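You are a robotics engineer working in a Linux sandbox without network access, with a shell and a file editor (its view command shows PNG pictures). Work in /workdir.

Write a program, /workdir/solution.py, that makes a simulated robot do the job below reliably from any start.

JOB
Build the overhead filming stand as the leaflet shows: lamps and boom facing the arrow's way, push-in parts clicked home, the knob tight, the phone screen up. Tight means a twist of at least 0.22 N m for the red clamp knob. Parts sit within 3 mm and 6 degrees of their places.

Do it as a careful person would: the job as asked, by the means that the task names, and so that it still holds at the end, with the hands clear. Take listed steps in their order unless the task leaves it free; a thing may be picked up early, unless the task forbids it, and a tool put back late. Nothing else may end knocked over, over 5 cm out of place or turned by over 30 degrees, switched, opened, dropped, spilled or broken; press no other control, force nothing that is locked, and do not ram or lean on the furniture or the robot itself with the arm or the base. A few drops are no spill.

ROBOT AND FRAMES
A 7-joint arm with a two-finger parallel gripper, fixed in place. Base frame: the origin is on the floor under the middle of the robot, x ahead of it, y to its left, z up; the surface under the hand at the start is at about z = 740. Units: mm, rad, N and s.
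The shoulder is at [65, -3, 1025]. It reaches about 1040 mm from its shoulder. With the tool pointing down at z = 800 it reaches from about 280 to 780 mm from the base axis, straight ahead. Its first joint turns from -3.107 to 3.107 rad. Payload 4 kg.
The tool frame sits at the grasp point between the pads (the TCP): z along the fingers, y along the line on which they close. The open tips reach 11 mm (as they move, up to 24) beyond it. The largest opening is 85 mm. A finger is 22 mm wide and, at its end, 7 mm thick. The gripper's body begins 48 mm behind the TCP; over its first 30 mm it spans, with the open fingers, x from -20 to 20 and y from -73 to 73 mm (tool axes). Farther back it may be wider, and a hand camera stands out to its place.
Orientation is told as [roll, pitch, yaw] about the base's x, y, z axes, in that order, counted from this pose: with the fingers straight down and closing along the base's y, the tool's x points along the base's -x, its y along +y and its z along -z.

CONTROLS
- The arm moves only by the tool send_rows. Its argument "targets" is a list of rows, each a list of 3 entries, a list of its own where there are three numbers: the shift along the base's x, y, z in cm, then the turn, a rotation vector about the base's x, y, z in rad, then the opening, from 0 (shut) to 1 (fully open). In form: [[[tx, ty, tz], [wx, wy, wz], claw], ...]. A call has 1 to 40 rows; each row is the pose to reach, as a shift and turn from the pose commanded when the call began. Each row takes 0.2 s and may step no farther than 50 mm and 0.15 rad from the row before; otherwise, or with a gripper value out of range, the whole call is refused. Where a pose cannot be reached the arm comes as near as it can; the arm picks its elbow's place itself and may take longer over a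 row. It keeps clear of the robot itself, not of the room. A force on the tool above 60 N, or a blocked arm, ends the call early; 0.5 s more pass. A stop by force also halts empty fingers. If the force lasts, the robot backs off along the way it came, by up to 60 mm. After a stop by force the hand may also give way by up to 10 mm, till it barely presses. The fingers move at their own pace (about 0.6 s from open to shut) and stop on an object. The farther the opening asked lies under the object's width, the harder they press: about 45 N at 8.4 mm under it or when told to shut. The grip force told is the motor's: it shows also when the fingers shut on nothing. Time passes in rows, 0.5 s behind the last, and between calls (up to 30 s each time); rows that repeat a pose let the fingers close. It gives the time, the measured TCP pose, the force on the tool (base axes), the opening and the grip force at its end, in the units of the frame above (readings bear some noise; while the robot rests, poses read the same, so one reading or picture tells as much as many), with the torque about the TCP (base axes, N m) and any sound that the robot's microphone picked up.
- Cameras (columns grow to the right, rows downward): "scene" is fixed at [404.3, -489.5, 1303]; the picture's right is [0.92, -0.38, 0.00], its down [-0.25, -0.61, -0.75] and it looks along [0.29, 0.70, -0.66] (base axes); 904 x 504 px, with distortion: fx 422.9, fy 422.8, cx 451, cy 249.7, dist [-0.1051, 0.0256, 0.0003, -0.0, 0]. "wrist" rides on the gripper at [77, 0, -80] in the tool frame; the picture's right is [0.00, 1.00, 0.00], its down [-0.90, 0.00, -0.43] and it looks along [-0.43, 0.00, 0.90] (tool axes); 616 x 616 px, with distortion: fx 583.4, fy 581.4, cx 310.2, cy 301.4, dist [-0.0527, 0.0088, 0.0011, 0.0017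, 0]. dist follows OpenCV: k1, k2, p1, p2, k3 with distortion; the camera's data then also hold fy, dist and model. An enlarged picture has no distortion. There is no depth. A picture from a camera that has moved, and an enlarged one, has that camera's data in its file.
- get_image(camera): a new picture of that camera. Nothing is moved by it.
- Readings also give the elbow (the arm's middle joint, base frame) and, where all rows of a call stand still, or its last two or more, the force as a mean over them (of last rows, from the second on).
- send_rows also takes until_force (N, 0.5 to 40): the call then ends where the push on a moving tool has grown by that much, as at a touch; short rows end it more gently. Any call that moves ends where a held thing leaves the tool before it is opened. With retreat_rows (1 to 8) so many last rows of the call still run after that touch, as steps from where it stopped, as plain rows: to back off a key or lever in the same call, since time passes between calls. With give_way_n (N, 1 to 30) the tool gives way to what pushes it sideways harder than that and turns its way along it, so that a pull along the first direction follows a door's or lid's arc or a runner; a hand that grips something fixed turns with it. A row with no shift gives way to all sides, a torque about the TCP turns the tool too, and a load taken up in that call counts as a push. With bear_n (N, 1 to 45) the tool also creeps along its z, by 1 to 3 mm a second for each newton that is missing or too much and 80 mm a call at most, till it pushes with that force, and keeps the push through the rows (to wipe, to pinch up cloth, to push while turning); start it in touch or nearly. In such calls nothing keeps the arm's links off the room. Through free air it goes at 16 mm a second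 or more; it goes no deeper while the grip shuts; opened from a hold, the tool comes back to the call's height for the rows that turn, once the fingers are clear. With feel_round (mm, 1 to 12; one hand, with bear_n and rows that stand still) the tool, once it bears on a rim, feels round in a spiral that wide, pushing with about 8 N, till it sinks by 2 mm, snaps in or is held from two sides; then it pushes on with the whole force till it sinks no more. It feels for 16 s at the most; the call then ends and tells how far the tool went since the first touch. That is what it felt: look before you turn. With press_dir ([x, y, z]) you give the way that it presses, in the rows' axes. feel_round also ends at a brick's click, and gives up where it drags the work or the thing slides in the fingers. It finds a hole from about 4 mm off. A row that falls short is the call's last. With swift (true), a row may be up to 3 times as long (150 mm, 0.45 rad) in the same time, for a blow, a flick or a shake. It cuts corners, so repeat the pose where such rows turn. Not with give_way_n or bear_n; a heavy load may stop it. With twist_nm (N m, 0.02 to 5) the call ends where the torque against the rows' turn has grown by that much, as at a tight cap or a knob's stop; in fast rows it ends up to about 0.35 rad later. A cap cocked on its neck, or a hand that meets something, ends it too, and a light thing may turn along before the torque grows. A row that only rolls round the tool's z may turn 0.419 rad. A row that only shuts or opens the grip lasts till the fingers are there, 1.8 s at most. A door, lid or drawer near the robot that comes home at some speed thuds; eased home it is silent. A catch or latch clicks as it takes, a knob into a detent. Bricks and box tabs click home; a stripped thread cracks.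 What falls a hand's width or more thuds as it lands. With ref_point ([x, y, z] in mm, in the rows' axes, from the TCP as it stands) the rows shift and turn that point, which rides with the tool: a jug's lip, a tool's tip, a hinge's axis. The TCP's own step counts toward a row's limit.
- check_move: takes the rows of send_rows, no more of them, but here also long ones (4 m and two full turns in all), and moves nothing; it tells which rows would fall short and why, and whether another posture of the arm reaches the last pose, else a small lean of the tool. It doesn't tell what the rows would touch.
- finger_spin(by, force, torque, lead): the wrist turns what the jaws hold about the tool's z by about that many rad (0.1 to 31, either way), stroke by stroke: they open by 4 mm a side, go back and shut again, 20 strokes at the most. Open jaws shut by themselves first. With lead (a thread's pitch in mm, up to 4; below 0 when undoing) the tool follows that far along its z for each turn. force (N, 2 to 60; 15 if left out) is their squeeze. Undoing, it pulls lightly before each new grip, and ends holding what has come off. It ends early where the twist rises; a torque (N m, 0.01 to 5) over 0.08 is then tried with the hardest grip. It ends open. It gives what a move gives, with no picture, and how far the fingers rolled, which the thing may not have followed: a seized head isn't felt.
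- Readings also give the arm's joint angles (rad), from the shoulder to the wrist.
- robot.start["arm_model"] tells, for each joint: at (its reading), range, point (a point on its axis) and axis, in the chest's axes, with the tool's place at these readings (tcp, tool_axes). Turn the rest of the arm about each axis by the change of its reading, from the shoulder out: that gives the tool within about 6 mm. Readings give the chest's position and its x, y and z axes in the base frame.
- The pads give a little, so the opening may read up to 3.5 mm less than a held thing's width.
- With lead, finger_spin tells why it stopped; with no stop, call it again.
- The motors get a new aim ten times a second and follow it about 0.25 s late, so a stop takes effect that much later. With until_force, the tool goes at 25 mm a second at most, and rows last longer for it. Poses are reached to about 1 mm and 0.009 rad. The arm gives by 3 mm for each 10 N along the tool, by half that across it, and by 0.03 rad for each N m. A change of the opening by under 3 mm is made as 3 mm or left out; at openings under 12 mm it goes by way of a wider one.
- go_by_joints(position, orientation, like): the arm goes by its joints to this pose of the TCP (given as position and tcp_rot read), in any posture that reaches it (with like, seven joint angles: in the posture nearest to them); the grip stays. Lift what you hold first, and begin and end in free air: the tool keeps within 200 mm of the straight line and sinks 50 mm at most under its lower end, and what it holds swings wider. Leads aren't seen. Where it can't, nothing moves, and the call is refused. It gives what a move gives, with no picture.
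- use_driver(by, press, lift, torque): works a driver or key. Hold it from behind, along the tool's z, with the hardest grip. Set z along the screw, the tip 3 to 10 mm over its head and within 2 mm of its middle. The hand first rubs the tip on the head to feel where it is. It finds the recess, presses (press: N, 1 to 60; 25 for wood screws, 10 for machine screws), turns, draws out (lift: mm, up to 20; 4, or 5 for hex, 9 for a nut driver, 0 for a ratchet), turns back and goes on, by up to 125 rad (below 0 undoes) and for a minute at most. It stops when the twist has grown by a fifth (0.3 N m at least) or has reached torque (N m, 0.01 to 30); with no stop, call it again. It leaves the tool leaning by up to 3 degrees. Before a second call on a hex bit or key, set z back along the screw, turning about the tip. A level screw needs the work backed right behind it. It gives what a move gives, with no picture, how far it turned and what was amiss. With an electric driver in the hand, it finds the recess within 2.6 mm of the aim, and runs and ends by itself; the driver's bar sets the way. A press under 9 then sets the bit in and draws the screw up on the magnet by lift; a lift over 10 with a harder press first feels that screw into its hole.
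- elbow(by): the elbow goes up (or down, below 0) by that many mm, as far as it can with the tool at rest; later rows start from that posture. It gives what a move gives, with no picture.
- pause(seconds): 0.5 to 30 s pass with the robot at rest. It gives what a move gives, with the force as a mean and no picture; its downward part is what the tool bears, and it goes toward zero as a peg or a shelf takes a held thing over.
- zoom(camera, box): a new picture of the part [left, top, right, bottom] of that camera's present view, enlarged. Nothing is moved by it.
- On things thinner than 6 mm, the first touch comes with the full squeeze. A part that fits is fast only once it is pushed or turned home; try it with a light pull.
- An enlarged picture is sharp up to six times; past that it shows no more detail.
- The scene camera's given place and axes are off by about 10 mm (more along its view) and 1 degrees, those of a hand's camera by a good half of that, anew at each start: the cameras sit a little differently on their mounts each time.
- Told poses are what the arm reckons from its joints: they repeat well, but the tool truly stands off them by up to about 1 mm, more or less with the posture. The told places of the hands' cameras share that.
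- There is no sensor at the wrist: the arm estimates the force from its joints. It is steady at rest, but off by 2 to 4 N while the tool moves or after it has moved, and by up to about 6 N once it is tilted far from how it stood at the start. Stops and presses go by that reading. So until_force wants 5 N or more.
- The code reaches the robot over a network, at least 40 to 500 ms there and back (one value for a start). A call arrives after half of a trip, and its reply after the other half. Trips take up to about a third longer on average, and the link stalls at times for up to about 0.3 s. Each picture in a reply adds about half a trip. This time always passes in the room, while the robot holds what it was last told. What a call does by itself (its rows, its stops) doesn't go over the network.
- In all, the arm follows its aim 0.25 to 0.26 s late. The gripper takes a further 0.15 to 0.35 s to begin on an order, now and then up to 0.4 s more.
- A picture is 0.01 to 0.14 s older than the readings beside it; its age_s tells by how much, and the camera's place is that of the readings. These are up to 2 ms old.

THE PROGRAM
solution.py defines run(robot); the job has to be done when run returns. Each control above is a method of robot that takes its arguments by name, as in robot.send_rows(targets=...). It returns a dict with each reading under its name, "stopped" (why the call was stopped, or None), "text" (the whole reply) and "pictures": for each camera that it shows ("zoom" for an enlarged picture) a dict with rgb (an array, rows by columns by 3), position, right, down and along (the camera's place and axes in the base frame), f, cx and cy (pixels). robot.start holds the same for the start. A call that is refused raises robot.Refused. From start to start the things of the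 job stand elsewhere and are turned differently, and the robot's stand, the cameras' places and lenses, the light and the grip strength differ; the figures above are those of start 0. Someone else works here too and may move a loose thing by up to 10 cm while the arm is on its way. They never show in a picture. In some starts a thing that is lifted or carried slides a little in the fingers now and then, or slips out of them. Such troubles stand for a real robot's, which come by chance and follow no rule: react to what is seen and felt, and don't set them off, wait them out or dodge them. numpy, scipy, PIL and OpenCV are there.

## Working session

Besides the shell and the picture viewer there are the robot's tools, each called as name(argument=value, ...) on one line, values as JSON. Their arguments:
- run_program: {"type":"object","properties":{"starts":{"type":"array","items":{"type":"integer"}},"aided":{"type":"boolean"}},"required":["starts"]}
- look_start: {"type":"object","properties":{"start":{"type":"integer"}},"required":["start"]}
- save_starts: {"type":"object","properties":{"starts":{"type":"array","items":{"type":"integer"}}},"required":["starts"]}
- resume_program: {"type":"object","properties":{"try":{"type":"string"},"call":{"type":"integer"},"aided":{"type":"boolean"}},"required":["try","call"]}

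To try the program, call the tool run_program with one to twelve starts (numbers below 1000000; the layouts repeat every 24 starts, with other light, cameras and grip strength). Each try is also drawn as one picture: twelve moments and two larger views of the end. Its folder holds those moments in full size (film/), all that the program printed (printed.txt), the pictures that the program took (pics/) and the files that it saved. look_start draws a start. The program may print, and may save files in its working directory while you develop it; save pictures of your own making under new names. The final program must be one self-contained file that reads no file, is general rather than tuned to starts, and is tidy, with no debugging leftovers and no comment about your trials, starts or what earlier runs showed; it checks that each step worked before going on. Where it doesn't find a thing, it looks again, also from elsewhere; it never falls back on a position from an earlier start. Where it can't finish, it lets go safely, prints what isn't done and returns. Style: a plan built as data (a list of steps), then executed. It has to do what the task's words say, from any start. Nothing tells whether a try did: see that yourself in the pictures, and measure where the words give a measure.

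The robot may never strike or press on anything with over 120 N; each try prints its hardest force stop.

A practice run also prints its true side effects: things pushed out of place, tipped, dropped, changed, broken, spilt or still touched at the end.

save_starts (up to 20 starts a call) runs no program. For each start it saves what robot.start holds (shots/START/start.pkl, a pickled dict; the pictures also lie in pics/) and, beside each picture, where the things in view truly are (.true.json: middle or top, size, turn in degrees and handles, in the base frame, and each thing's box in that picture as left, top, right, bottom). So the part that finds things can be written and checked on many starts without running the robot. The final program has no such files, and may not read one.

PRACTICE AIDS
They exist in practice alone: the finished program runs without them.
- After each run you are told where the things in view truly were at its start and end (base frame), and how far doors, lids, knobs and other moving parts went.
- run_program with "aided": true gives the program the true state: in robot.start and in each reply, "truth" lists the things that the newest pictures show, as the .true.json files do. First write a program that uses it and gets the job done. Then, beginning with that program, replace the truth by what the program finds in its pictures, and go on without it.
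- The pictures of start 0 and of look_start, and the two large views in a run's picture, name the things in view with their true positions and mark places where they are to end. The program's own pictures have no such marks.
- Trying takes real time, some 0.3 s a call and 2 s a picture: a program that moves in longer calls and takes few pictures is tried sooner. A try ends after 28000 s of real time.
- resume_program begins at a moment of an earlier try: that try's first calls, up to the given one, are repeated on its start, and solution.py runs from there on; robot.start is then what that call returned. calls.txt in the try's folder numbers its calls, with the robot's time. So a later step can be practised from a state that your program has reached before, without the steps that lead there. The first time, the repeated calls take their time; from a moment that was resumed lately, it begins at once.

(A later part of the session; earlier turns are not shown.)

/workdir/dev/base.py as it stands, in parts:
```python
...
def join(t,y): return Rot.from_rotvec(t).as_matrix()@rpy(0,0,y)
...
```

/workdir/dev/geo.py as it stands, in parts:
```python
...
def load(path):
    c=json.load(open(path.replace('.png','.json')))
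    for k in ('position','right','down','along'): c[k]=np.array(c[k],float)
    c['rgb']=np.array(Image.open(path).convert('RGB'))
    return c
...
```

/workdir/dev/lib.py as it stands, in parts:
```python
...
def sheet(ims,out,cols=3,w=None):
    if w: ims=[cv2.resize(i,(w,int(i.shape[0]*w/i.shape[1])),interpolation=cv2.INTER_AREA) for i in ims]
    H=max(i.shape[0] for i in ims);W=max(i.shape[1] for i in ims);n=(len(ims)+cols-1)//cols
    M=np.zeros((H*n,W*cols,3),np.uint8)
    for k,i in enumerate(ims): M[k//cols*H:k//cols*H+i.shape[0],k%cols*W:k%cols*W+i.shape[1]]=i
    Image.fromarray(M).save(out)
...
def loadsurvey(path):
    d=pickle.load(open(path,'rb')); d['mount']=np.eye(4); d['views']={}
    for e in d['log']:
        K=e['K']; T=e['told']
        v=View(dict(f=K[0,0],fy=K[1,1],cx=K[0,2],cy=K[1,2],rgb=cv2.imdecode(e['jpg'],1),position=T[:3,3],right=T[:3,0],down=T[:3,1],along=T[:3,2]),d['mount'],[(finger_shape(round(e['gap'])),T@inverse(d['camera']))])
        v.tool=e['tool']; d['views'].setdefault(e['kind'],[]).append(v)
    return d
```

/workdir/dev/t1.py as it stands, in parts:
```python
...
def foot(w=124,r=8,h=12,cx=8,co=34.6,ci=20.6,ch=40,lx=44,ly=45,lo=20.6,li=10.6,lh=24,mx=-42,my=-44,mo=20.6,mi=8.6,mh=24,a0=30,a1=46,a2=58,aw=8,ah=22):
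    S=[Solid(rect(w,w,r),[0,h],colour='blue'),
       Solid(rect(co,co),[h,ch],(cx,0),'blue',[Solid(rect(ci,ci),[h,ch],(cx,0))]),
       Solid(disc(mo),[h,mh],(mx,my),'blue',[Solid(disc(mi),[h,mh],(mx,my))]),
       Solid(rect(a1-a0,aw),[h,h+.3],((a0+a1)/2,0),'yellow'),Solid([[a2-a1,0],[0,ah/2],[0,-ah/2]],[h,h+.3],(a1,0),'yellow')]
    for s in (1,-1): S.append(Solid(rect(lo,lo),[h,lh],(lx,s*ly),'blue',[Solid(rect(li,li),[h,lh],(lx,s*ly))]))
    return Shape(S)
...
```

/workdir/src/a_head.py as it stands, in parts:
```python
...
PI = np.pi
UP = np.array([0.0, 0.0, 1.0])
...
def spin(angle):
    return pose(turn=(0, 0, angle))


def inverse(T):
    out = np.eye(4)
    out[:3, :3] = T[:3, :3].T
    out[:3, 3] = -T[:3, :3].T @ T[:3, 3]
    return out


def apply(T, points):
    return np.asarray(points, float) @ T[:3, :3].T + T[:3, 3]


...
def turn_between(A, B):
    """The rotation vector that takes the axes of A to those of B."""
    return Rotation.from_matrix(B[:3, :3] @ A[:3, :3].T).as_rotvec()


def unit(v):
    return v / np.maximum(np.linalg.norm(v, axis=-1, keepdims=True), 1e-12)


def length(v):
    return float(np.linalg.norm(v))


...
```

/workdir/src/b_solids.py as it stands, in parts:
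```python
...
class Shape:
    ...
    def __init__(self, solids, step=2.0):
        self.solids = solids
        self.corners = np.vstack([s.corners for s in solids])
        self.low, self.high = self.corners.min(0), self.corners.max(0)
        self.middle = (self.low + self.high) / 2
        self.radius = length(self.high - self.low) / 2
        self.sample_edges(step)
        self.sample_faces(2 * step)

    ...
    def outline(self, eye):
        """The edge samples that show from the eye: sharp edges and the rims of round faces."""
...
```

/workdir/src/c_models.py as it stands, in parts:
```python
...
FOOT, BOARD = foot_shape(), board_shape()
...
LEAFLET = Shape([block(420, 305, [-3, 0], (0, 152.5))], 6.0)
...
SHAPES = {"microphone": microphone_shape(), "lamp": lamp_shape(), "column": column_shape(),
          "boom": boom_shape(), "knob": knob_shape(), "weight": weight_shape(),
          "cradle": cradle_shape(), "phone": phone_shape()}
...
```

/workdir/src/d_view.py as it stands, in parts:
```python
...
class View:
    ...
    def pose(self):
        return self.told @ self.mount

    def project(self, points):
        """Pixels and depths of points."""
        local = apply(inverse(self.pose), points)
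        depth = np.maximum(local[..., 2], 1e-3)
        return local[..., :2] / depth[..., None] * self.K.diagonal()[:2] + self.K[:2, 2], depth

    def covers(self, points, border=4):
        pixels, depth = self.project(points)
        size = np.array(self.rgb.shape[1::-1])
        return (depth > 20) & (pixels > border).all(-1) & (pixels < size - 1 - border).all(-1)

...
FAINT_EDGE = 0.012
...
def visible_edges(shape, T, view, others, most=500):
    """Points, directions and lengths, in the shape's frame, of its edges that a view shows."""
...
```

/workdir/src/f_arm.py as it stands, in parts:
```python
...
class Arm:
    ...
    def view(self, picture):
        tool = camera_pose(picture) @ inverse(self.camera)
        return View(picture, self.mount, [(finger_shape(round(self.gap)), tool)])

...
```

```bash
cd /workdir; cat > dev/t9.py <<'EOF'
exec(open('/workdir/dev/lib.py').read())
s=int(sys.argv[1])
d=loadsurvey(f'runs/008_start{s}/survey.pkl')
sheet([v.rgb for v in d['views']['survey']],'pics/a.png',3,520)
print(json.dumps(json.load(open(f'shots/{s}/pics/000_scene.true.json')))[:3000])
EOF
python3 dev/t9.py 2
```

```text
{"time_s": 0.0, "things": [{"name": "steel counterweight", "centre": [533.0, 151.0, 756.0], "size": [38.0, 36.0, 14.0], "yaw": -136.0, "tilt": 0, "foot_top_z": [749.0, 763.0], "box": [626, 257, 644, 273]}, {"name": "steel counterweight", "centre": [537.0, -75.0, 756.0], "size": [38.0, 36.0, 14.0], "yaw": 53.0, "tilt": 0, "foot_top_z": [749.0, 763.0], "box": [637, 339, 659, 359]}, {"name": "wooden boom", "centre": [691.0, -131.0, 776.0], "size": [222.0, 32.0, 54.0], "yaw": -77.0, "tilt": 0, "foot_top_z": [749.0, 803.0], "box": [694, 330, 773, 450]}, {"name": "red phone", "centre": [555.0, -285.0, 762.0], "size": [58.0, 124.0, 8.0], "yaw": -90.0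, "tilt": 0, "foot_top_z": [758.0, 766.0], "box": [632, 430, 715, 485]}, {"name": "small fill lamp", "centre": [719.0, 373.0, 786.0], "size": [22.0, 36.0, 92.0], "yaw": 158.0, "tilt": 0, "foot_top_z": [740.0, 832.0], "box": [688, 187, 710, 219]}, {"name": "small fill lamp", "centre": [710.0, 286.0, 795.0], "size": [22.0, 36.0, 92.0], "yaw": 17.0, "tilt": 0, "foot_top_z": [749.0, 841.0], "box": [693, 206, 718, 238]}, {"name": "small microphone", "centre": [582.0, 229.0, 791.0], "size": [24.0, 24.0, 84.0], "yaw": 141.0, "tilt": 0, "foot_top_z": [749.0, 833.0], "box": [648, 221, 666, 247]}, {"name": "square column", "centre": [779.0, 55.0, 815.0], "size": [34.0, 34.0, 168.0], "yaw": -125.0, "tilt": 36, "foot_top_z": [733.0, 896.0], "box": [721, 277, 808, 317]}, {"name": "red clamp knob", "centre": [472.0, 246.0, 756.0], "size": [42.0, 42.0, 14.0], "yaw": 29.0, "tilt": 0, "foot_top_z": [749.0, 763.0], "box": [599, 226, 616, 240]}, {"name": "yellow phone cradle", "centre": [511.0, -152.0, 761.0], "size": [67.0, 133.0, 24.0], "yaw": -90.0, "tilt": 3, "foot_top_z": [746.0, 777.0], "box": [602, 356, 682, 405]}, {"name": "blue iron foot", "centre": [575.0, 43.0, 769.0], "size": [124.0, 124.0, 40.0], "yaw": -90.0, "tilt": 0, "foot_top_z": [749.0, 789.0], "box": [628, 277, 693, 333]}]}
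```

View /workdir/pics/a.png

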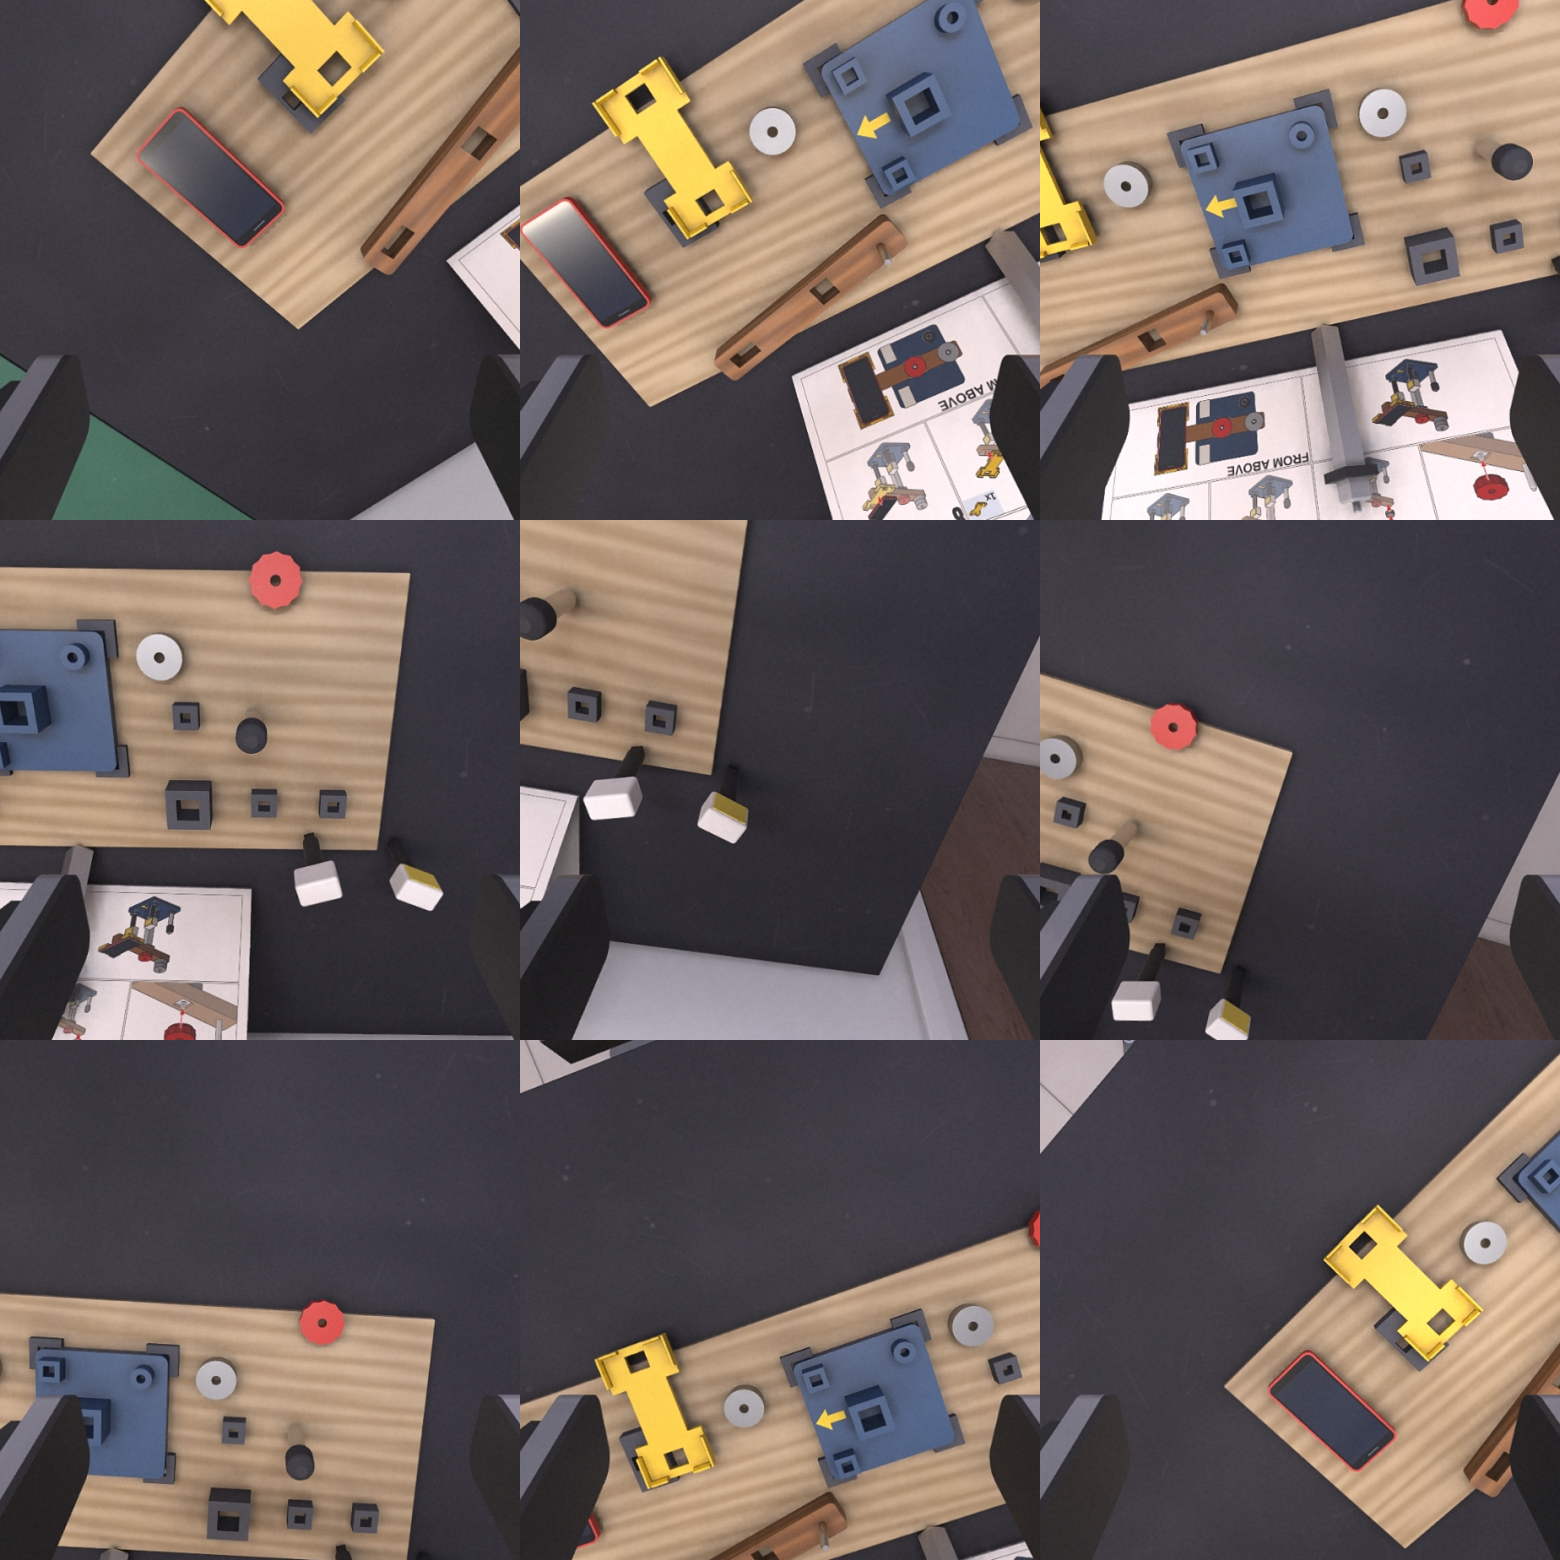

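```bash
cd /workdir; cat > dev/t9.py <<'EOF'
import json,numpy as np
for s in range(12):
    th={}
    for cam in ('scene','wrist'):
        for t in json.load(open(f'shots/{s}/pics/000_{cam}.true.json'))['things']:
            th[(t['name'],tuple(t['centre']))]=t
    f=[t for t in th.values() if 'foot' in t['name']][0]
    a=np.radians(f['yaw']); R=np.array([[np.cos(a),np.sin(a)],[-np.sin(a),np.cos(a)]])
    print('start',s,f['centre'],f['yaw'])
    for t in sorted(th.values(),key=lambda t:t['name']):
        if t is f: continue
        p=R@(np.array(t['centre'][:2])-f['centre'][:2])
        print('   %-22s foot(%5.0f %5.0f) z %4.0f r %4.0f yaw %5.0f tilt %3.0f  z %s'%(t['name'],*p,t['centre'][2],np.hypot(*t['centre'][:2]),t['yaw'],t['tilt'],t['foot_top_z']))
EOF
python3 dev/t9.py
```

```text
Traceback (most recent call last):
  File "/workdir/dev/t9.py", line 7, in <module>
    f=[t for t in th.values() if 'foot' in t['name']][0]
      ~~~~~~~~~~~~~~~~~~~~~~~~~~~~~~~~~~~~~~~~~~~~~~~^^^
IndexError: list index out of range
```

```bash
cd /workdir; cat > dev/t9.py <<'EOF'
import json,numpy as np,pickle
C=pickle.load(open('dev/calib.pkl','rb'))
for s in range(12):
    th={}
    for cam in ('scene','wrist'):
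        for t in json.load(open(f'shots/{s}/pics/000_{cam}.true.json'))['things']:
            th[(t['name'],tuple(t['centre']))]=t
    F=C[s][0]
    print('start',s,F[:3,3].round(),len(th))
    for t in sorted(th.values(),key=lambda t:t['name']):
        if 'foot' in t['name'] or 'phone' == t['name'][-5:]: continue
        p=F[:2,:2].T@(np.array(t['centre'][:2])-F[:2,3])
        print('   %-20s (%4.0f %4.0f) z %3.0f r %3.0f yaw %4.0f tilt %2.0f'%(t['name'],*p,t['centre'][2],np.hypot(*t['centre'][:2]),t['yaw'],t['tilt']))
EOF
python3 dev/t9.py; ls runs runs/008_start0; grep -c . runs/008_start0/*.txt
```

```text
start 0 [575.  93. 750.] 9
   red clamp knob       (-232  -53) z 756 r 615 yaw   -1 tilt  0
   small fill lamp      (-323  165) z 786 r 849 yaw  -15 tilt  0
   square column        (-153   66) z 833 r 687 yaw   60 tilt  0
   steel counterweight  ( -60 -243) z 747 r 366 yaw -160 tilt  0
   steel counterweight  (-141  -66) z 756 r 560 yaw  -91 tilt  0
   wooden boom          ( 102  146) z 776 r 721 yaw   99 tilt  0
   yellow phone cradle  ( 166 -126) z 752 r 455 yaw   54 tilt  0
start 1 [625.  42. 749.] 12
   filming stand parts board (  37   20) z 756 r 645 yaw  -90 tilt  0
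   red clamp knob       (-203    9) z 756 r 681 yaw  -90 tilt  0
   small fill lamp      (-282  143) z 795 r 834 yaw  -92 tilt  0
   small fill lamp      (-202  141) z 795 r 805 yaw -170 tilt  0
   square column        ( 111   30) z 833 r 659 yaw   14 tilt  0
   steel counterweight  (-210  -71) z 756 r 610 yaw   88 tilt  0
   steel counterweight  (-114 -222) z 747 r 433 yaw -172 tilt  0
   wooden boom          ( 104  133) z 776 r 761 yaw   96 tilt  0
   yellow phone cradle  ( 195  -68) z 761 r 578 yaw  -32 tilt  2
start 2 [574.  42. 749.] 11
   red clamp knob       (-203 -103) z 756 r 532 yaw   29 tilt  0
   small fill lamp      (-331  144) z 786 r 810 yaw  158 tilt  0
   small fill lamp      (-244  135) z 795 r 765 yaw   17 tilt  0
   square column        ( -13  205) z 815 r 781 yaw -125 tilt 36
   steel counterweight  (-109  -42) z 756 r 554 yaw -136 tilt  0
   steel counterweight  ( 117  -37) z 756 r 542 yaw   53 tilt  0
   wooden boom          ( 173  117) z 776 r 703 yaw  -77 tilt  0
   yellow phone cradle  ( 194  -63) z 761 r 533 yaw  -90 tilt  3
start 3 [625.  43. 750.] 12
   filming stand parts board (  38   20) z 756 r 645 yaw  -90 tilt  0
   red clamp knob       ( -99 -247) z 747 r 405 yaw  -77 tilt  0
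   small fill lamp      (-219   85) z 795 r 758 yaw -148 tilt  0
   small fill lamp      (-326  133) z 786 r 844 yaw  162 tilt  0
   square column        ( -46  115) z 833 r 745 yaw   69 tilt  0
   steel counterweight  ( 113  -38) z 756 r 591 yaw  -48 tilt  0
   steel counterweight  ( -95 -117) z 754 r 527 yaw   95 tilt 25
   wooden boom          ( 247  115) z 776 r 768 yaw  -90 tilt  0
   yellow phone cradle  ( 223  -20) z 762 r 631 yaw  -90 tilt  0
start 4 [575.  -7. 750.] 12
   filming stand parts board (  38   20) z 756 r 597 yaw  -90 tilt  0
   red clamp knob       (-194 -103) z 756 r 508 yaw -116 tilt  0
   small fill lamp      (-208  126) z 795 r 729 yaw   30 tilt  0
   small fill lamp      (-290  157) z 786 r 785 yaw  154 tilt  0
   square column        ( -32  126) z 833 r 701 yaw -122 tilt  0
   steel counterweight  (-123  -23) z 756 r 564 yaw  -58 tilt  0
   steel counterweight  (-105 -101) z 756 r 484 yaw   21 tilt  0
   wooden boom          ( 138   61) z 776 r 653 yaw -169 tilt  0
   yellow phone cradle  ( 162 -134) z 752 r 473 yaw   17 tilt  0
start 5 [624.  41. 749.] 12
   filming stand parts board (  36   21) z 756 r 645 yaw  -90 tilt  0
   red clamp knob       ( -86 -224) z 747 r 420 yaw  157 tilt  0
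   small fill lamp      (-201   63) z 795 r 728 yaw  -55 tilt  0
   small fill lamp      (-231  157) z 786 r 827 yaw   91 tilt  0
   square column        (  99   37) z 833 r 664 yaw  -84 tilt  0
   steel counterweight  (-145  -89) z 756 r 566 yaw   33 tilt  0
   steel counterweight  (-167 -237) z 747 r 440 yaw   87 tilt  0
   wooden boom          (  50  125) z 776 r 749 yaw  -78 tilt  0
   yellow phone cradle  ( 192  -39) z 761 r 603 yaw -169 tilt  4
start 6 [  94. -526.  750.] 10
   red clamp knob       (-210   20) z 756 r 625 yaw   35 tilt  0
   small fill lamp      (-319  113) z 786 r 761 yaw    0 tilt  0
   small fill lamp      (-263  127) z 795 r 744 yaw  -97 tilt  0
   square column        (-102   21) z 833 r 581 yaw  -12 tilt  0
   steel counterweight  (-130 -119) z 753 r 465 yaw  -38 tilt 22
   steel counterweight  (-229  -73) z 756 r 556 yaw  157 tilt  0
   wooden boom          (  63  120) z 776 r 647 yaw -178 tilt  0
   yellow phone cradle  ( 211 -117) z 760 r 425 yaw   35 tilt 16
start 7 [576.  44. 750.] 12
   filming stand parts board (  39   19) z 756 r 595 yaw  -90 tilt  0
   red clamp knob       (-222 -181) z 747 r 475 yaw   80 tilt  0
   small fill lamp      (-300   95) z 795 r 753 yaw  -11 tilt  0
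   small fill lamp      (-251  144) z 795 r 777 yaw  169 tilt  0
   square column        (-130   54) z 833 r 653 yaw  -10 tilt  0
   steel counterweight  (-226  -57) z 756 r 584 yaw  102 tilt  0
   steel counterweight  (-107 -130) z 747 r 470 yaw   24 tilt  0
   wooden boom          ( 248  114) z 776 r 720 yaw  -90 tilt  0
   yellow phone cradle  ( 200 -129) z 752 r 473 yaw   48 tilt  0
start 8 [575. -55. 750.] 12
   filming stand parts board (  40   20) z 756 r 603 yaw  -90 tilt  0
   red clamp knob       (-230   24) z 756 r 624 yaw   93 tilt  0
   small fill lamp      (-322  121) z 786 r 745 yaw  160 tilt  0
   small fill lamp      (-227  140) z 795 r 735 yaw  -38 tilt  0
   square column        (-169  116) z 833 r 700 yaw   12 tilt  0
   steel counterweight  (-113  -55) z 756 r 523 yaw  -76 tilt  0
   steel counterweight  (-228  -61) z 756 r 542 yaw   23 tilt  0
   wooden boom          ( 249  114) z 776 r 754 yaw  -90 tilt  0
   yellow phone cradle  ( 160 -128) z 752 r 497 yaw   36 tilt  0
start 9 [574.  43. 750.] 12
   filming stand parts board (  38   21) z 756 r 595 yaw  -90 tilt  0
   red clamp knob       ( -85 -116) z 754 r 476 yaw   73 tilt 26
   small fill lamp      (-254   36) z 759 r 678 yaw  149 tilt 87
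   small fill lamp      (-501   23) z 750 r 808 yaw  106 tilt 87
   square column        (  14  117) z 833 r 692 yaw   66 tilt  0
   steel counterweight  (-217  -57) z 756 r 579 yaw  130 tilt  0
   steel counterweight  (-166 -143) z 747 r 479 yaw  -14 tilt  0
   wooden boom          ( 247  116) z 776 r 720 yaw  -90 tilt  0
   yellow phone cradle  ( 210 -128) z 752 r 476 yaw   25 tilt  0
start 10 [576. -57. 750.] 10
   red clamp knob       (-221   24) z 756 r 622 yaw  -37 tilt  0
   small fill lamp      (-221  108) z 795 r 703 yaw  -93 tilt  0
   small fill lamp      (-242  162) z 786 r 761 yaw  145 tilt  0
   square column        (-161  136) z 833 r 720 yaw   85 tilt  0
   steel counterweight  (-164 -129) z 751 r 460 yaw   87 tilt 15
   steel counterweight  (-265 -178) z 747 r 449 yaw -123 tilt  0
   wooden boom          (  85  120) z 776 r 710 yaw   97 tilt  0
   yellow phone cradle  ( 175  -34) z 761 r 589 yaw   45 tilt  2
start 11 [575.  42. 750.] 10
   red clamp knob       (-137 -230) z 747 r 389 yaw -109 tilt  0
   small fill lamp      (-201   43) z 795 r 664 yaw  122 tilt  0
   small fill lamp      (-321  103) z 786 r 769 yaw  -73 tilt  0
   square column        ( 101   25) z 833 r 603 yaw  111 tilt  0
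   steel counterweight  (-136 -104) z 756 r 504 yaw -107 tilt  0
   steel counterweight  (-198  -32) z 756 r 594 yaw -162 tilt  0
   wooden boom          ( 248  133) z 776 r 737 yaw  -84 tilt  0
   yellow phone cradle  ( 216  -83) z 761 r 522 yaw  110 tilt  2
runs:
002_start1
003_start0
004_start0
005_start0
006_start0
007_start2
007_start6
008_start0
008_start1
008_start10
008_start11
008_start2
008_start3
008_start4
008_start5
008_start6
008_start7
008_start8
008_start9

runs/008_start0:
calls.txt
film
film.png
pics
printed.txt
solution.py
survey.pkl
runs/008_start0/calls.txt:44
runs/008_start0/printed.txt:1
```

```bash
cd /workdir; cat > dev/truth.py <<'EOF'
import json
NAMES={'steel counterweight':'weight','wooden boom':'boom','red phone':'phone','small fill lamp':'lamp','small microphone':'microphone','square column':'column','red clamp knob':'knob','yellow phone cradle':'cradle'}
def truth(s):
    th={}
    for cam in ('scene','wrist'):
        for t in json.load(open(f'/workdir/shots/{s}/pics/000_{cam}.true.json'))['things']:
            if t['name'] in NAMES: th[(t['name'],tuple(t['centre']))]=dict(t,kind=NAMES[t['name']])
    return list(th.values())
EOF
python3 - <<'EOF'
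exec(open('/workdir/dev/truth.py').read())
import pickle,numpy as np
C=pickle.load(open('/workdir/dev/calib.pkl','rb'))
for s in range(12):
    F=C[s][0]
    for t in truth(s):
        if t['kind'] in('microphone','phone'):
            p=F[:2,:2].T@(np.array(t['centre'][:2])-F[:2,3]); print(s,t['kind'],p.round(),t['centre'][2],round(np.hypot(*t['centre'][:2])),t['yaw'],t['tilt'])
EOF
cat > /workdir/dev/t9.py <<'EOF'
exec(open('/workdir/dev/lib.py').read())
C=pickle.load(open('dev/calib.pkl','rb'))
ims=[]
for s in range(12):
    d=loadsurvey(f'runs/008_start{s}/survey.pkl')
    ims.append(d['views']['survey'][3].rgb)
sheet(ims,'pics/a.png',4,450)
EOF
cd /workdir; python3 dev/t9.py
```

```text
0 phone [328. -20.] 762.0 603 -90.0 0
0 microphone [-96. 114.] 791.0 714 -54.0 0
1 phone [327. -20.] 762.0 669 -90.0 0
1 microphone [-69. 129.] 791.0 762 -70.0 0
2 phone [327. -19.] 762.0 624 -90.0 0
2 microphone [-187.    7.] 791.0 625 141.0 0
3 phone [328. -20.] 762.0 669 -90.0 0
3 microphone [-150.   54.] 791.0 707 -159.0 0
4 phone [328. -21.] 762.0 648 -90.0 0
4 microphone [ 64. 125.] 791.0 705 42.0 0
5 phone [326. -18.] 762.0 669 -90.0 0
5 microphone [190. 136.] 791.0 773 171.0 0
6 phone [329. -21.] 762.0 557 -180.0 0
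6 microphone [-169.  142.] 791.0 718 -39.0 0
7 phone [329. -21.] 762.0 624 -90.0 0
7 microphone [-10. 130.] 791.0 708 -65.0 0
8 phone [330. -21.] 762.0 675 -90.0 0
8 microphone [-103.  147.] 791.0 724 5.0 0
9 phone [328. -19.] 762.0 624 -90.0 0
9 microphone [-146.  147.] 791.0 745 99.0 0
10 phone [328. -20.] 762.0 675 -90.0 0
10 microphone [-102.  120.] 791.0 697 96.0 0
11 phone [327. -20.] 762.0 624 -90.0 0
11 microphone [95. 89.] 791.0 666 -76.0 0
```

View /workdir/pics/a.png

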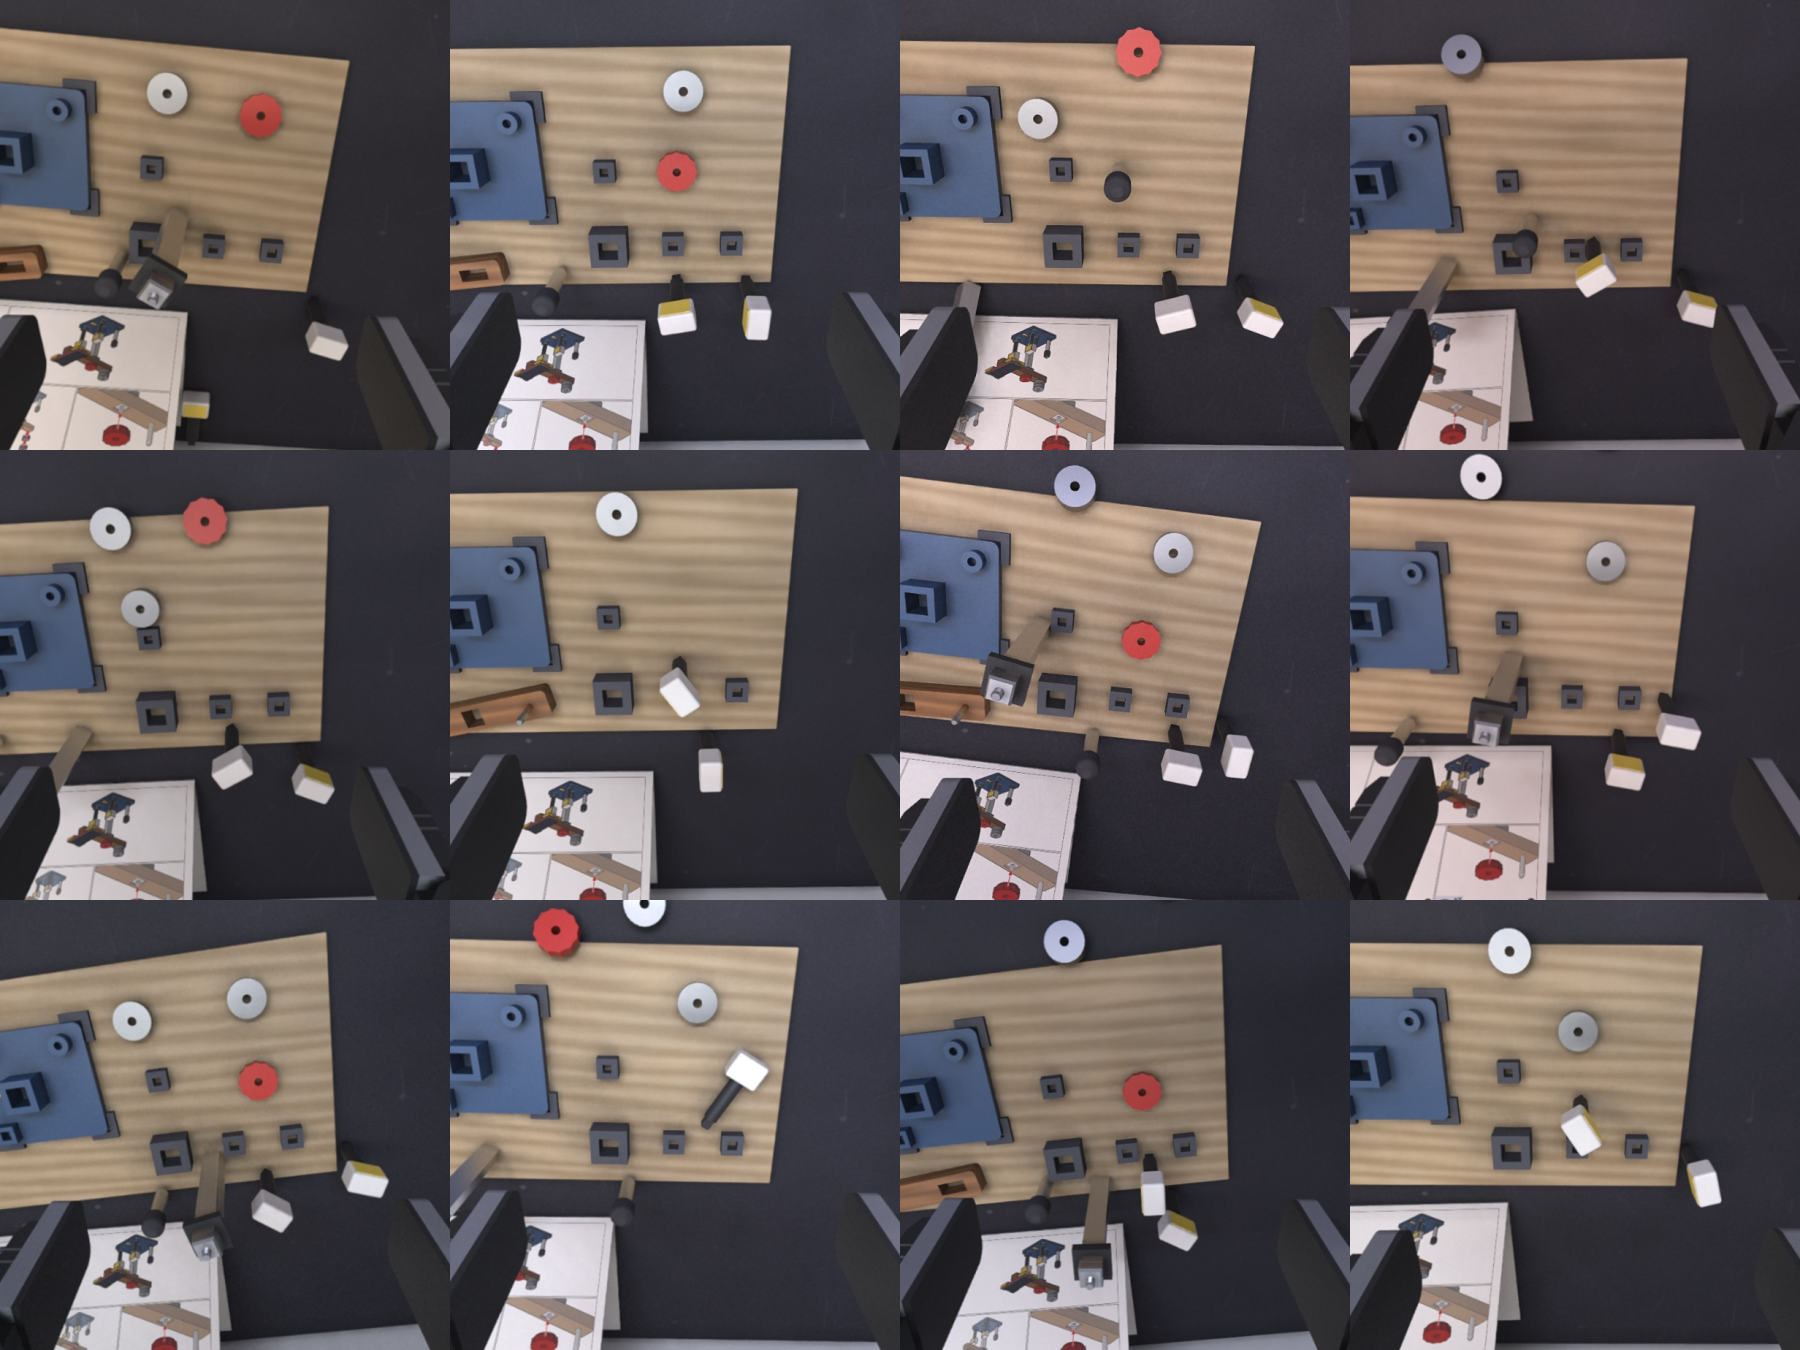

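```bash
cd /workdir; cat > src/e2_parts.py <<'EOF'


# ---------------------------------------------------------------- finding the parts

FOLDS = {"microphone": 0, "lamp": 1, "column": 4, "boom": 1, "knob": 0, "weight": 0, "cradle": 2, "phone": 2}
DIRECTIONS = 8
TILE = 96.0


def sphere(count):
    z, t = 1 - (2 * np.arange(count) + 1) / count, np.arange(count) * PI * (3 - 5 ** 0.5)
    return np.c_[np.sqrt(1 - z ** 2) * np.cos(t), np.sqrt(1 - z ** 2) * np.sin(t), z]


SIGHTS = sphere(160)


@cache
def sketches(kind, count=48):
    """Evenly spread points, with their directions, on a part's outline as seen from each of SIGHTS."""
    shape, found = SHAPES[kind], []
    for sight in SIGHTS:
        index = shape.outline(shape.middle + 450 * sight)
        run = np.cumsum(shape.size[index] * np.linalg.norm(np.cross(shape.along[index], sight), axis=1))
        index = index[np.searchsorted(run, (np.arange(count) + 0.5) / count * run[-1])]
        found.append([shape.points[index] - shape.middle, shape.along[index]])
    return np.float32(found)


def turns_at_rest(kind, tilts, grain):
    """Rotations of a part at the given tilts, so close together that its rim moves by about grain."""
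    shape, folds = SHAPES[kind], FOLDS[kind]
    girth = np.linalg.norm(shape.corners[:, :2] - shape.middle[:2], axis=1).max()
    turns = []
    for tilt in tilts:
        flat = abs(np.sin(tilt)) < 0.01
        yaws = 1 if flat else int(np.ceil(2 * PI * shape.radius * abs(np.sin(tilt)) / grain))
        rolls = int(np.ceil(2 * PI * girth / grain / folds)) if folds else 1
        rolls = 4 // folds if folds and abs(np.cos(tilt)) < 0.01 else rolls
        turns += [spin(2 * PI * i / yaws) @ pose(turn=(0, tilt, 0)) @ spin(2 * PI * k / rolls / max(folds, 1))
                  for i in range(yaws) for k in range(rolls)]
    return np.array(turns)[:, :3, :3]


def edge_maps(view, known, blur):
    """How much each pixel speaks for an edge in each direction, leaving out those of known things."""
    tone = view.tone(0.8)
    dx, dy = (cv2.Sobel(tone, cv2.CV_32F, k, 1 - k, scale=1 / 8) for k in (1, 0))
    xx, yy, xy = (cv2.blur((a * b).sum(2), (3, 3)) for a, b in ((dx, dx), (dy, dy), (dx, dy)))
    strength = np.hypot(xx - yy, 2 * xy)
    clear, angle = strength / (strength + (4 * FAINT_EDGE) ** 2), np.arctan2(2 * xy, xx - yy)
    unknown = np.ones(clear.shape, np.uint8)
    for shape, T in known:
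        points, along, size = visible_edges(shape, T, view, (), 9000)
        ends = [view.project(apply(T, points + k * along * shape.step / 2))[0] for k in (-1, 1)]
        cv2.polylines(unknown, list(np.int32(np.stack(ends, 1).round())), False, 0, 5)
    free = np.ones(clear.shape, np.uint8)
    for shape, T in view.hand:
        for solid in shape.solids:
            corners = view.project(apply(T, solid.corners))[0].clip(-9000, 9000)
            cv2.fillConvexPoly(free, cv2.convexHull(np.int32(corners)), 0)
    free = cv2.erode(free, np.ones((9, 9)))
    maps = []
    for k in range(DIRECTIONS):
        response = clear * unknown * free * np.cos(angle - 2 * PI * k / DIRECTIONS).clip(0) ** 2
        response = cv2.GaussianBlur(cv2.dilate(response, np.ones((blur, blur))), (0, 0), blur / 3)
        response = (response - 0.6 * cv2.blur(response, (41, 41)) - 0.15) * free
        maps.append(np.pad(response, ((1, 1), (0, 0))))
    return np.float32(np.vstack(maps))


def votes(kind, turns, lifts, places, view, maps):
    """One view's votes for a part's middle at each lift over each place, with the matching turn."""
    sight = unit(view.pose[:3, 3] - places.mean(0) - lifts[:, None] * UP)
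    nearest = (np.einsum("rji,rj->ri", turns, sight) @ SIGHTS.T).argmax(1)
    points, along = np.einsum("rij,rkmj->krmi", turns, sketches(kind)[nearest])
    points = (points + lifts[:, None, None] * UP).reshape(-1, 3)
    ends = [view.project(places.mean(0) + points + k * along.reshape(-1, 3))[0] for k in (0, 1)]
    right, down = (ends[1] - ends[0]).T
    direction = np.round(np.arctan2(right, -down) / PI * DIRECTIONS) % DIRECTIONS
    lens = view.K @ view.pose[:3, :3].T
    a, b = np.float32(points @ lens.T).T[:, :, None], np.float32((places - view.pose[:3, 3]) @ lens.T).T
    depth, rows = np.maximum(a[2] + b[2], 1), view.rgb.shape[0]
    u, v = (a[0] + b[0]) / depth, ((a[1] + b[1]) / depth).clip(-1, rows)
    v += np.float32(1 + direction * (rows + 2))[:, None]
    return cv2.remap(maps, u, v, cv2.INTER_NEAREST).reshape(len(turns), -1, len(places)).mean(1)


def guesses(kind, tilts, tiles, views, maps, ground, cell):
    """Rough poses of a part at rest on the tiles, with their votes, the best first."""
    shape = SHAPES[kind]
    turns = turns_at_rest(kind, tilts, 1.5 * cell)
    lifts = -((shape.corners - shape.middle) @ turns[:, 2].T).min(0)
    ticks = np.arange(cell / 2, TILE, cell) - TILE / 2
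    grid = np.array([(x, y, 0) for x in ticks for y in ticks])
    found = []
    for tile in tiles:
        places = tile + grid
        places[:, 2] = ground(places)
        watching = [(view, m) for view, m in zip(views, maps) if view.covers(places[::7] + 30 * UP).any()]
        for first in range(0, len(turns), 100):
            some = slice(first, first + 100)
            total = sum((votes(kind, turns[some], lifts[some], places, view, m) for view, m in watching),
                        np.zeros((len(turns[some]), len(places))))
            for index in np.argsort(-total, axis=None)[:30]:
                r, p = np.unravel_index(index, total.shape)
                T = pose(places[p] + lifts[some][r] * UP)
                T[:3, :3] = turns[some][r]
                found.append((total[r, p], T @ pose(-shape.middle)))
    found.sort(key=lambda guess: -guess[0])
    return found
EOF
sed -i 's/        self.solids = solids$/        self.solids, self.step = solids, step/' src/b_solids.py
cat > dev/t10.py <<'EOF'
exec(open('/workdir/dev/lib.py').read()); exec(open('/workdir/dev/truth.py').read())
import time
C=pickle.load(open('dev/calib.pkl','rb'))
def apart(kind,A,B):
    sh=SHAPES[kind]; 
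    if length(apply(A,sh.middle)-apply(B,sh.middle))>12: return True
    if FOLDS[kind]!=1: return False
    return length(turn_between(A,B))>.5
for s in map(int,sys.argv[1:]):
    d=loadsurvey(f'runs/008_start{s}/survey.pkl'); F,m,L=C[s]; d['mount'][:]=m
    V=d['views']['survey']
    known=[(FOOT,F),(BOARD,F),(LEAFLET,L)]
    t=time.time()
    maps={b:[edge_maps(v,known,b) for v in V] for b in (5,9)}
    print('start',s,'maps',round(time.time()-t,1))
    def ground(P):
        q=apply(inverse(F),P); return F[2,3]-9*~((abs(q[:,0]-38)<350)&(abs(q[:,1]-20)<130))
    tiles=[apply(F,(x,y,0)) for x in np.arange(-400,420,TILE*.99) for y in np.arange(-260,260,TILE*.99)]
    for kind in SHAPES:
        t=time.time(); big=kind in('boom','cradle','phone')
        G=guesses(kind,[0],tiles,V,maps[9 if big else 5],ground,8 if big else 4)
        top=[]
        for sc,T in G:
            if all(apart(kind,T,U) for _,U in top): top.append((sc,T))
            if len(top)>=8: break
        tr=[x for x in truth(s) if x['kind']==kind]
        print('  %-10s %.1fs '%(kind,time.time()-t),' '.join('%.2f%s'%(sc,'*' if any(length(apply(T,SHAPES[kind].middle)[:2]-x['centre'][:2])<9 for x in tr) else ' ') for sc,T in top),[x['tilt'] for x in tr])
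EOF
python3 dev/t10.py 0 1 2 3
```

```text
start 0 maps 1.0
  microphone 0.2s  0.70* 0.31  0.30  0.30  0.27  0.26  0.24  0.23  [0]
  lamp       0.6s  1.25* 1.24* 0.55* 0.43  0.40  0.40  0.38* 0.36  [0]
  column     0.3s  0.57* 0.22  0.18  0.18  0.15  0.12  0.12  0.12  [0]
  boom       0.6s  1.01* 0.84  0.68* 0.57  0.57  0.55  0.51  0.50  [0]
  knob       0.3s  1.90* 1.77  0.91  0.51  0.29  0.26  0.24  0.21  [0]
  weight     0.1s  2.60* 2.20  1.20* 0.79  0.40  0.32  0.30  0.25  [0, 0]
  cradle     0.4s  1.37* 0.63  0.60  0.51  0.44  0.44  0.41  0.35  [0]
  phone      0.2s  1.12* 0.69  0.67  0.65  0.63  0.59  0.55  0.54  [0]
start 1 maps 0.9
  microphone 0.1s  0.94* 0.75  0.56  0.40  0.34  0.32  0.32  0.31  [0]
  lamp       0.5s  1.59* 1.51* 1.35* 1.28* 1.25* 1.22* 1.20* 1.16* [0, 0]
  column     0.2s  0.94* 0.23  0.19  0.18  0.17  0.17  0.16  0.15  [0]
  boom       0.4s  1.19* 0.81* 0.67  0.64  0.63  0.60  0.60  0.58  [0]
  knob       0.1s  1.84* 1.43  1.28  0.42  0.41  0.35  0.28  0.26  [0]
  weight     0.1s  2.28* 2.17  1.76* 0.73  0.47  0.43  0.42  0.42  [0, 0]
  cradle     0.2s  1.25* 0.46  0.43  0.36  0.36  0.33  0.32  0.29  [2]
  phone      0.2s  1.24* 0.80  0.71  0.63  0.58  0.52  0.51  0.50  [0]
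start 2 maps 0.9
  microphone 0.1s  1.71* 0.50  0.33  0.29  0.29  0.29  0.27  0.26  [0]
  lamp       0.5s  1.73* 1.53* 1.36* 1.34* 0.65* 0.61* 0.45  0.41  [0, 0]
  column     0.2s  0.19  0.18  0.18  0.15  0.15  0.15  0.13  0.13  [36]
  boom       0.5s  1.16* 0.80* 0.64  0.63  0.61  0.60  0.60  0.57  [0]
  knob       0.1s  1.71  1.53* 1.45  0.37  0.30  0.29  0.27  0.27  [0]
  weight     0.1s  2.49* 2.13* 1.60  0.53  0.52  0.39  0.39  0.32  [0, 0]
  cradle     0.2s  1.56* 0.50  0.47  0.35  0.31  0.30  0.29  0.29  [3]
  phone      0.2s  1.21* 0.79  0.75  0.64  0.61  0.61  0.59  0.58  [0]
start 3 maps 0.8
  microphone 0.1s  1.09* 0.63  0.41  0.33  0.33  0.32  0.31  0.27  [0]
  lamp       0.5s  1.72* 1.65* 1.32* 1.31* 0.67* 0.51  0.43  0.41  [0, 0]
  column     0.2s  0.46* 0.23  0.20  0.20  0.19  0.18  0.14  0.13  [0]
  boom       0.5s  0.98* 0.67* 0.59  0.59  0.57  0.55  0.54  0.53  [0]
  knob       0.1s  1.73  1.55  1.17* 0.42  0.33  0.32  0.28  0.27  [0]
  weight     0.1s  2.41* 2.30* 1.51  0.78  0.44  0.38  0.33  0.33  [0, 25]
  cradle     0.2s  1.63* 0.58  0.46  0.43  0.42  0.36  0.35  0.33  [0]
  phone      0.2s  1.28* 1.05  0.88  0.76  0.60  0.60  0.58  0.56  [0]
```

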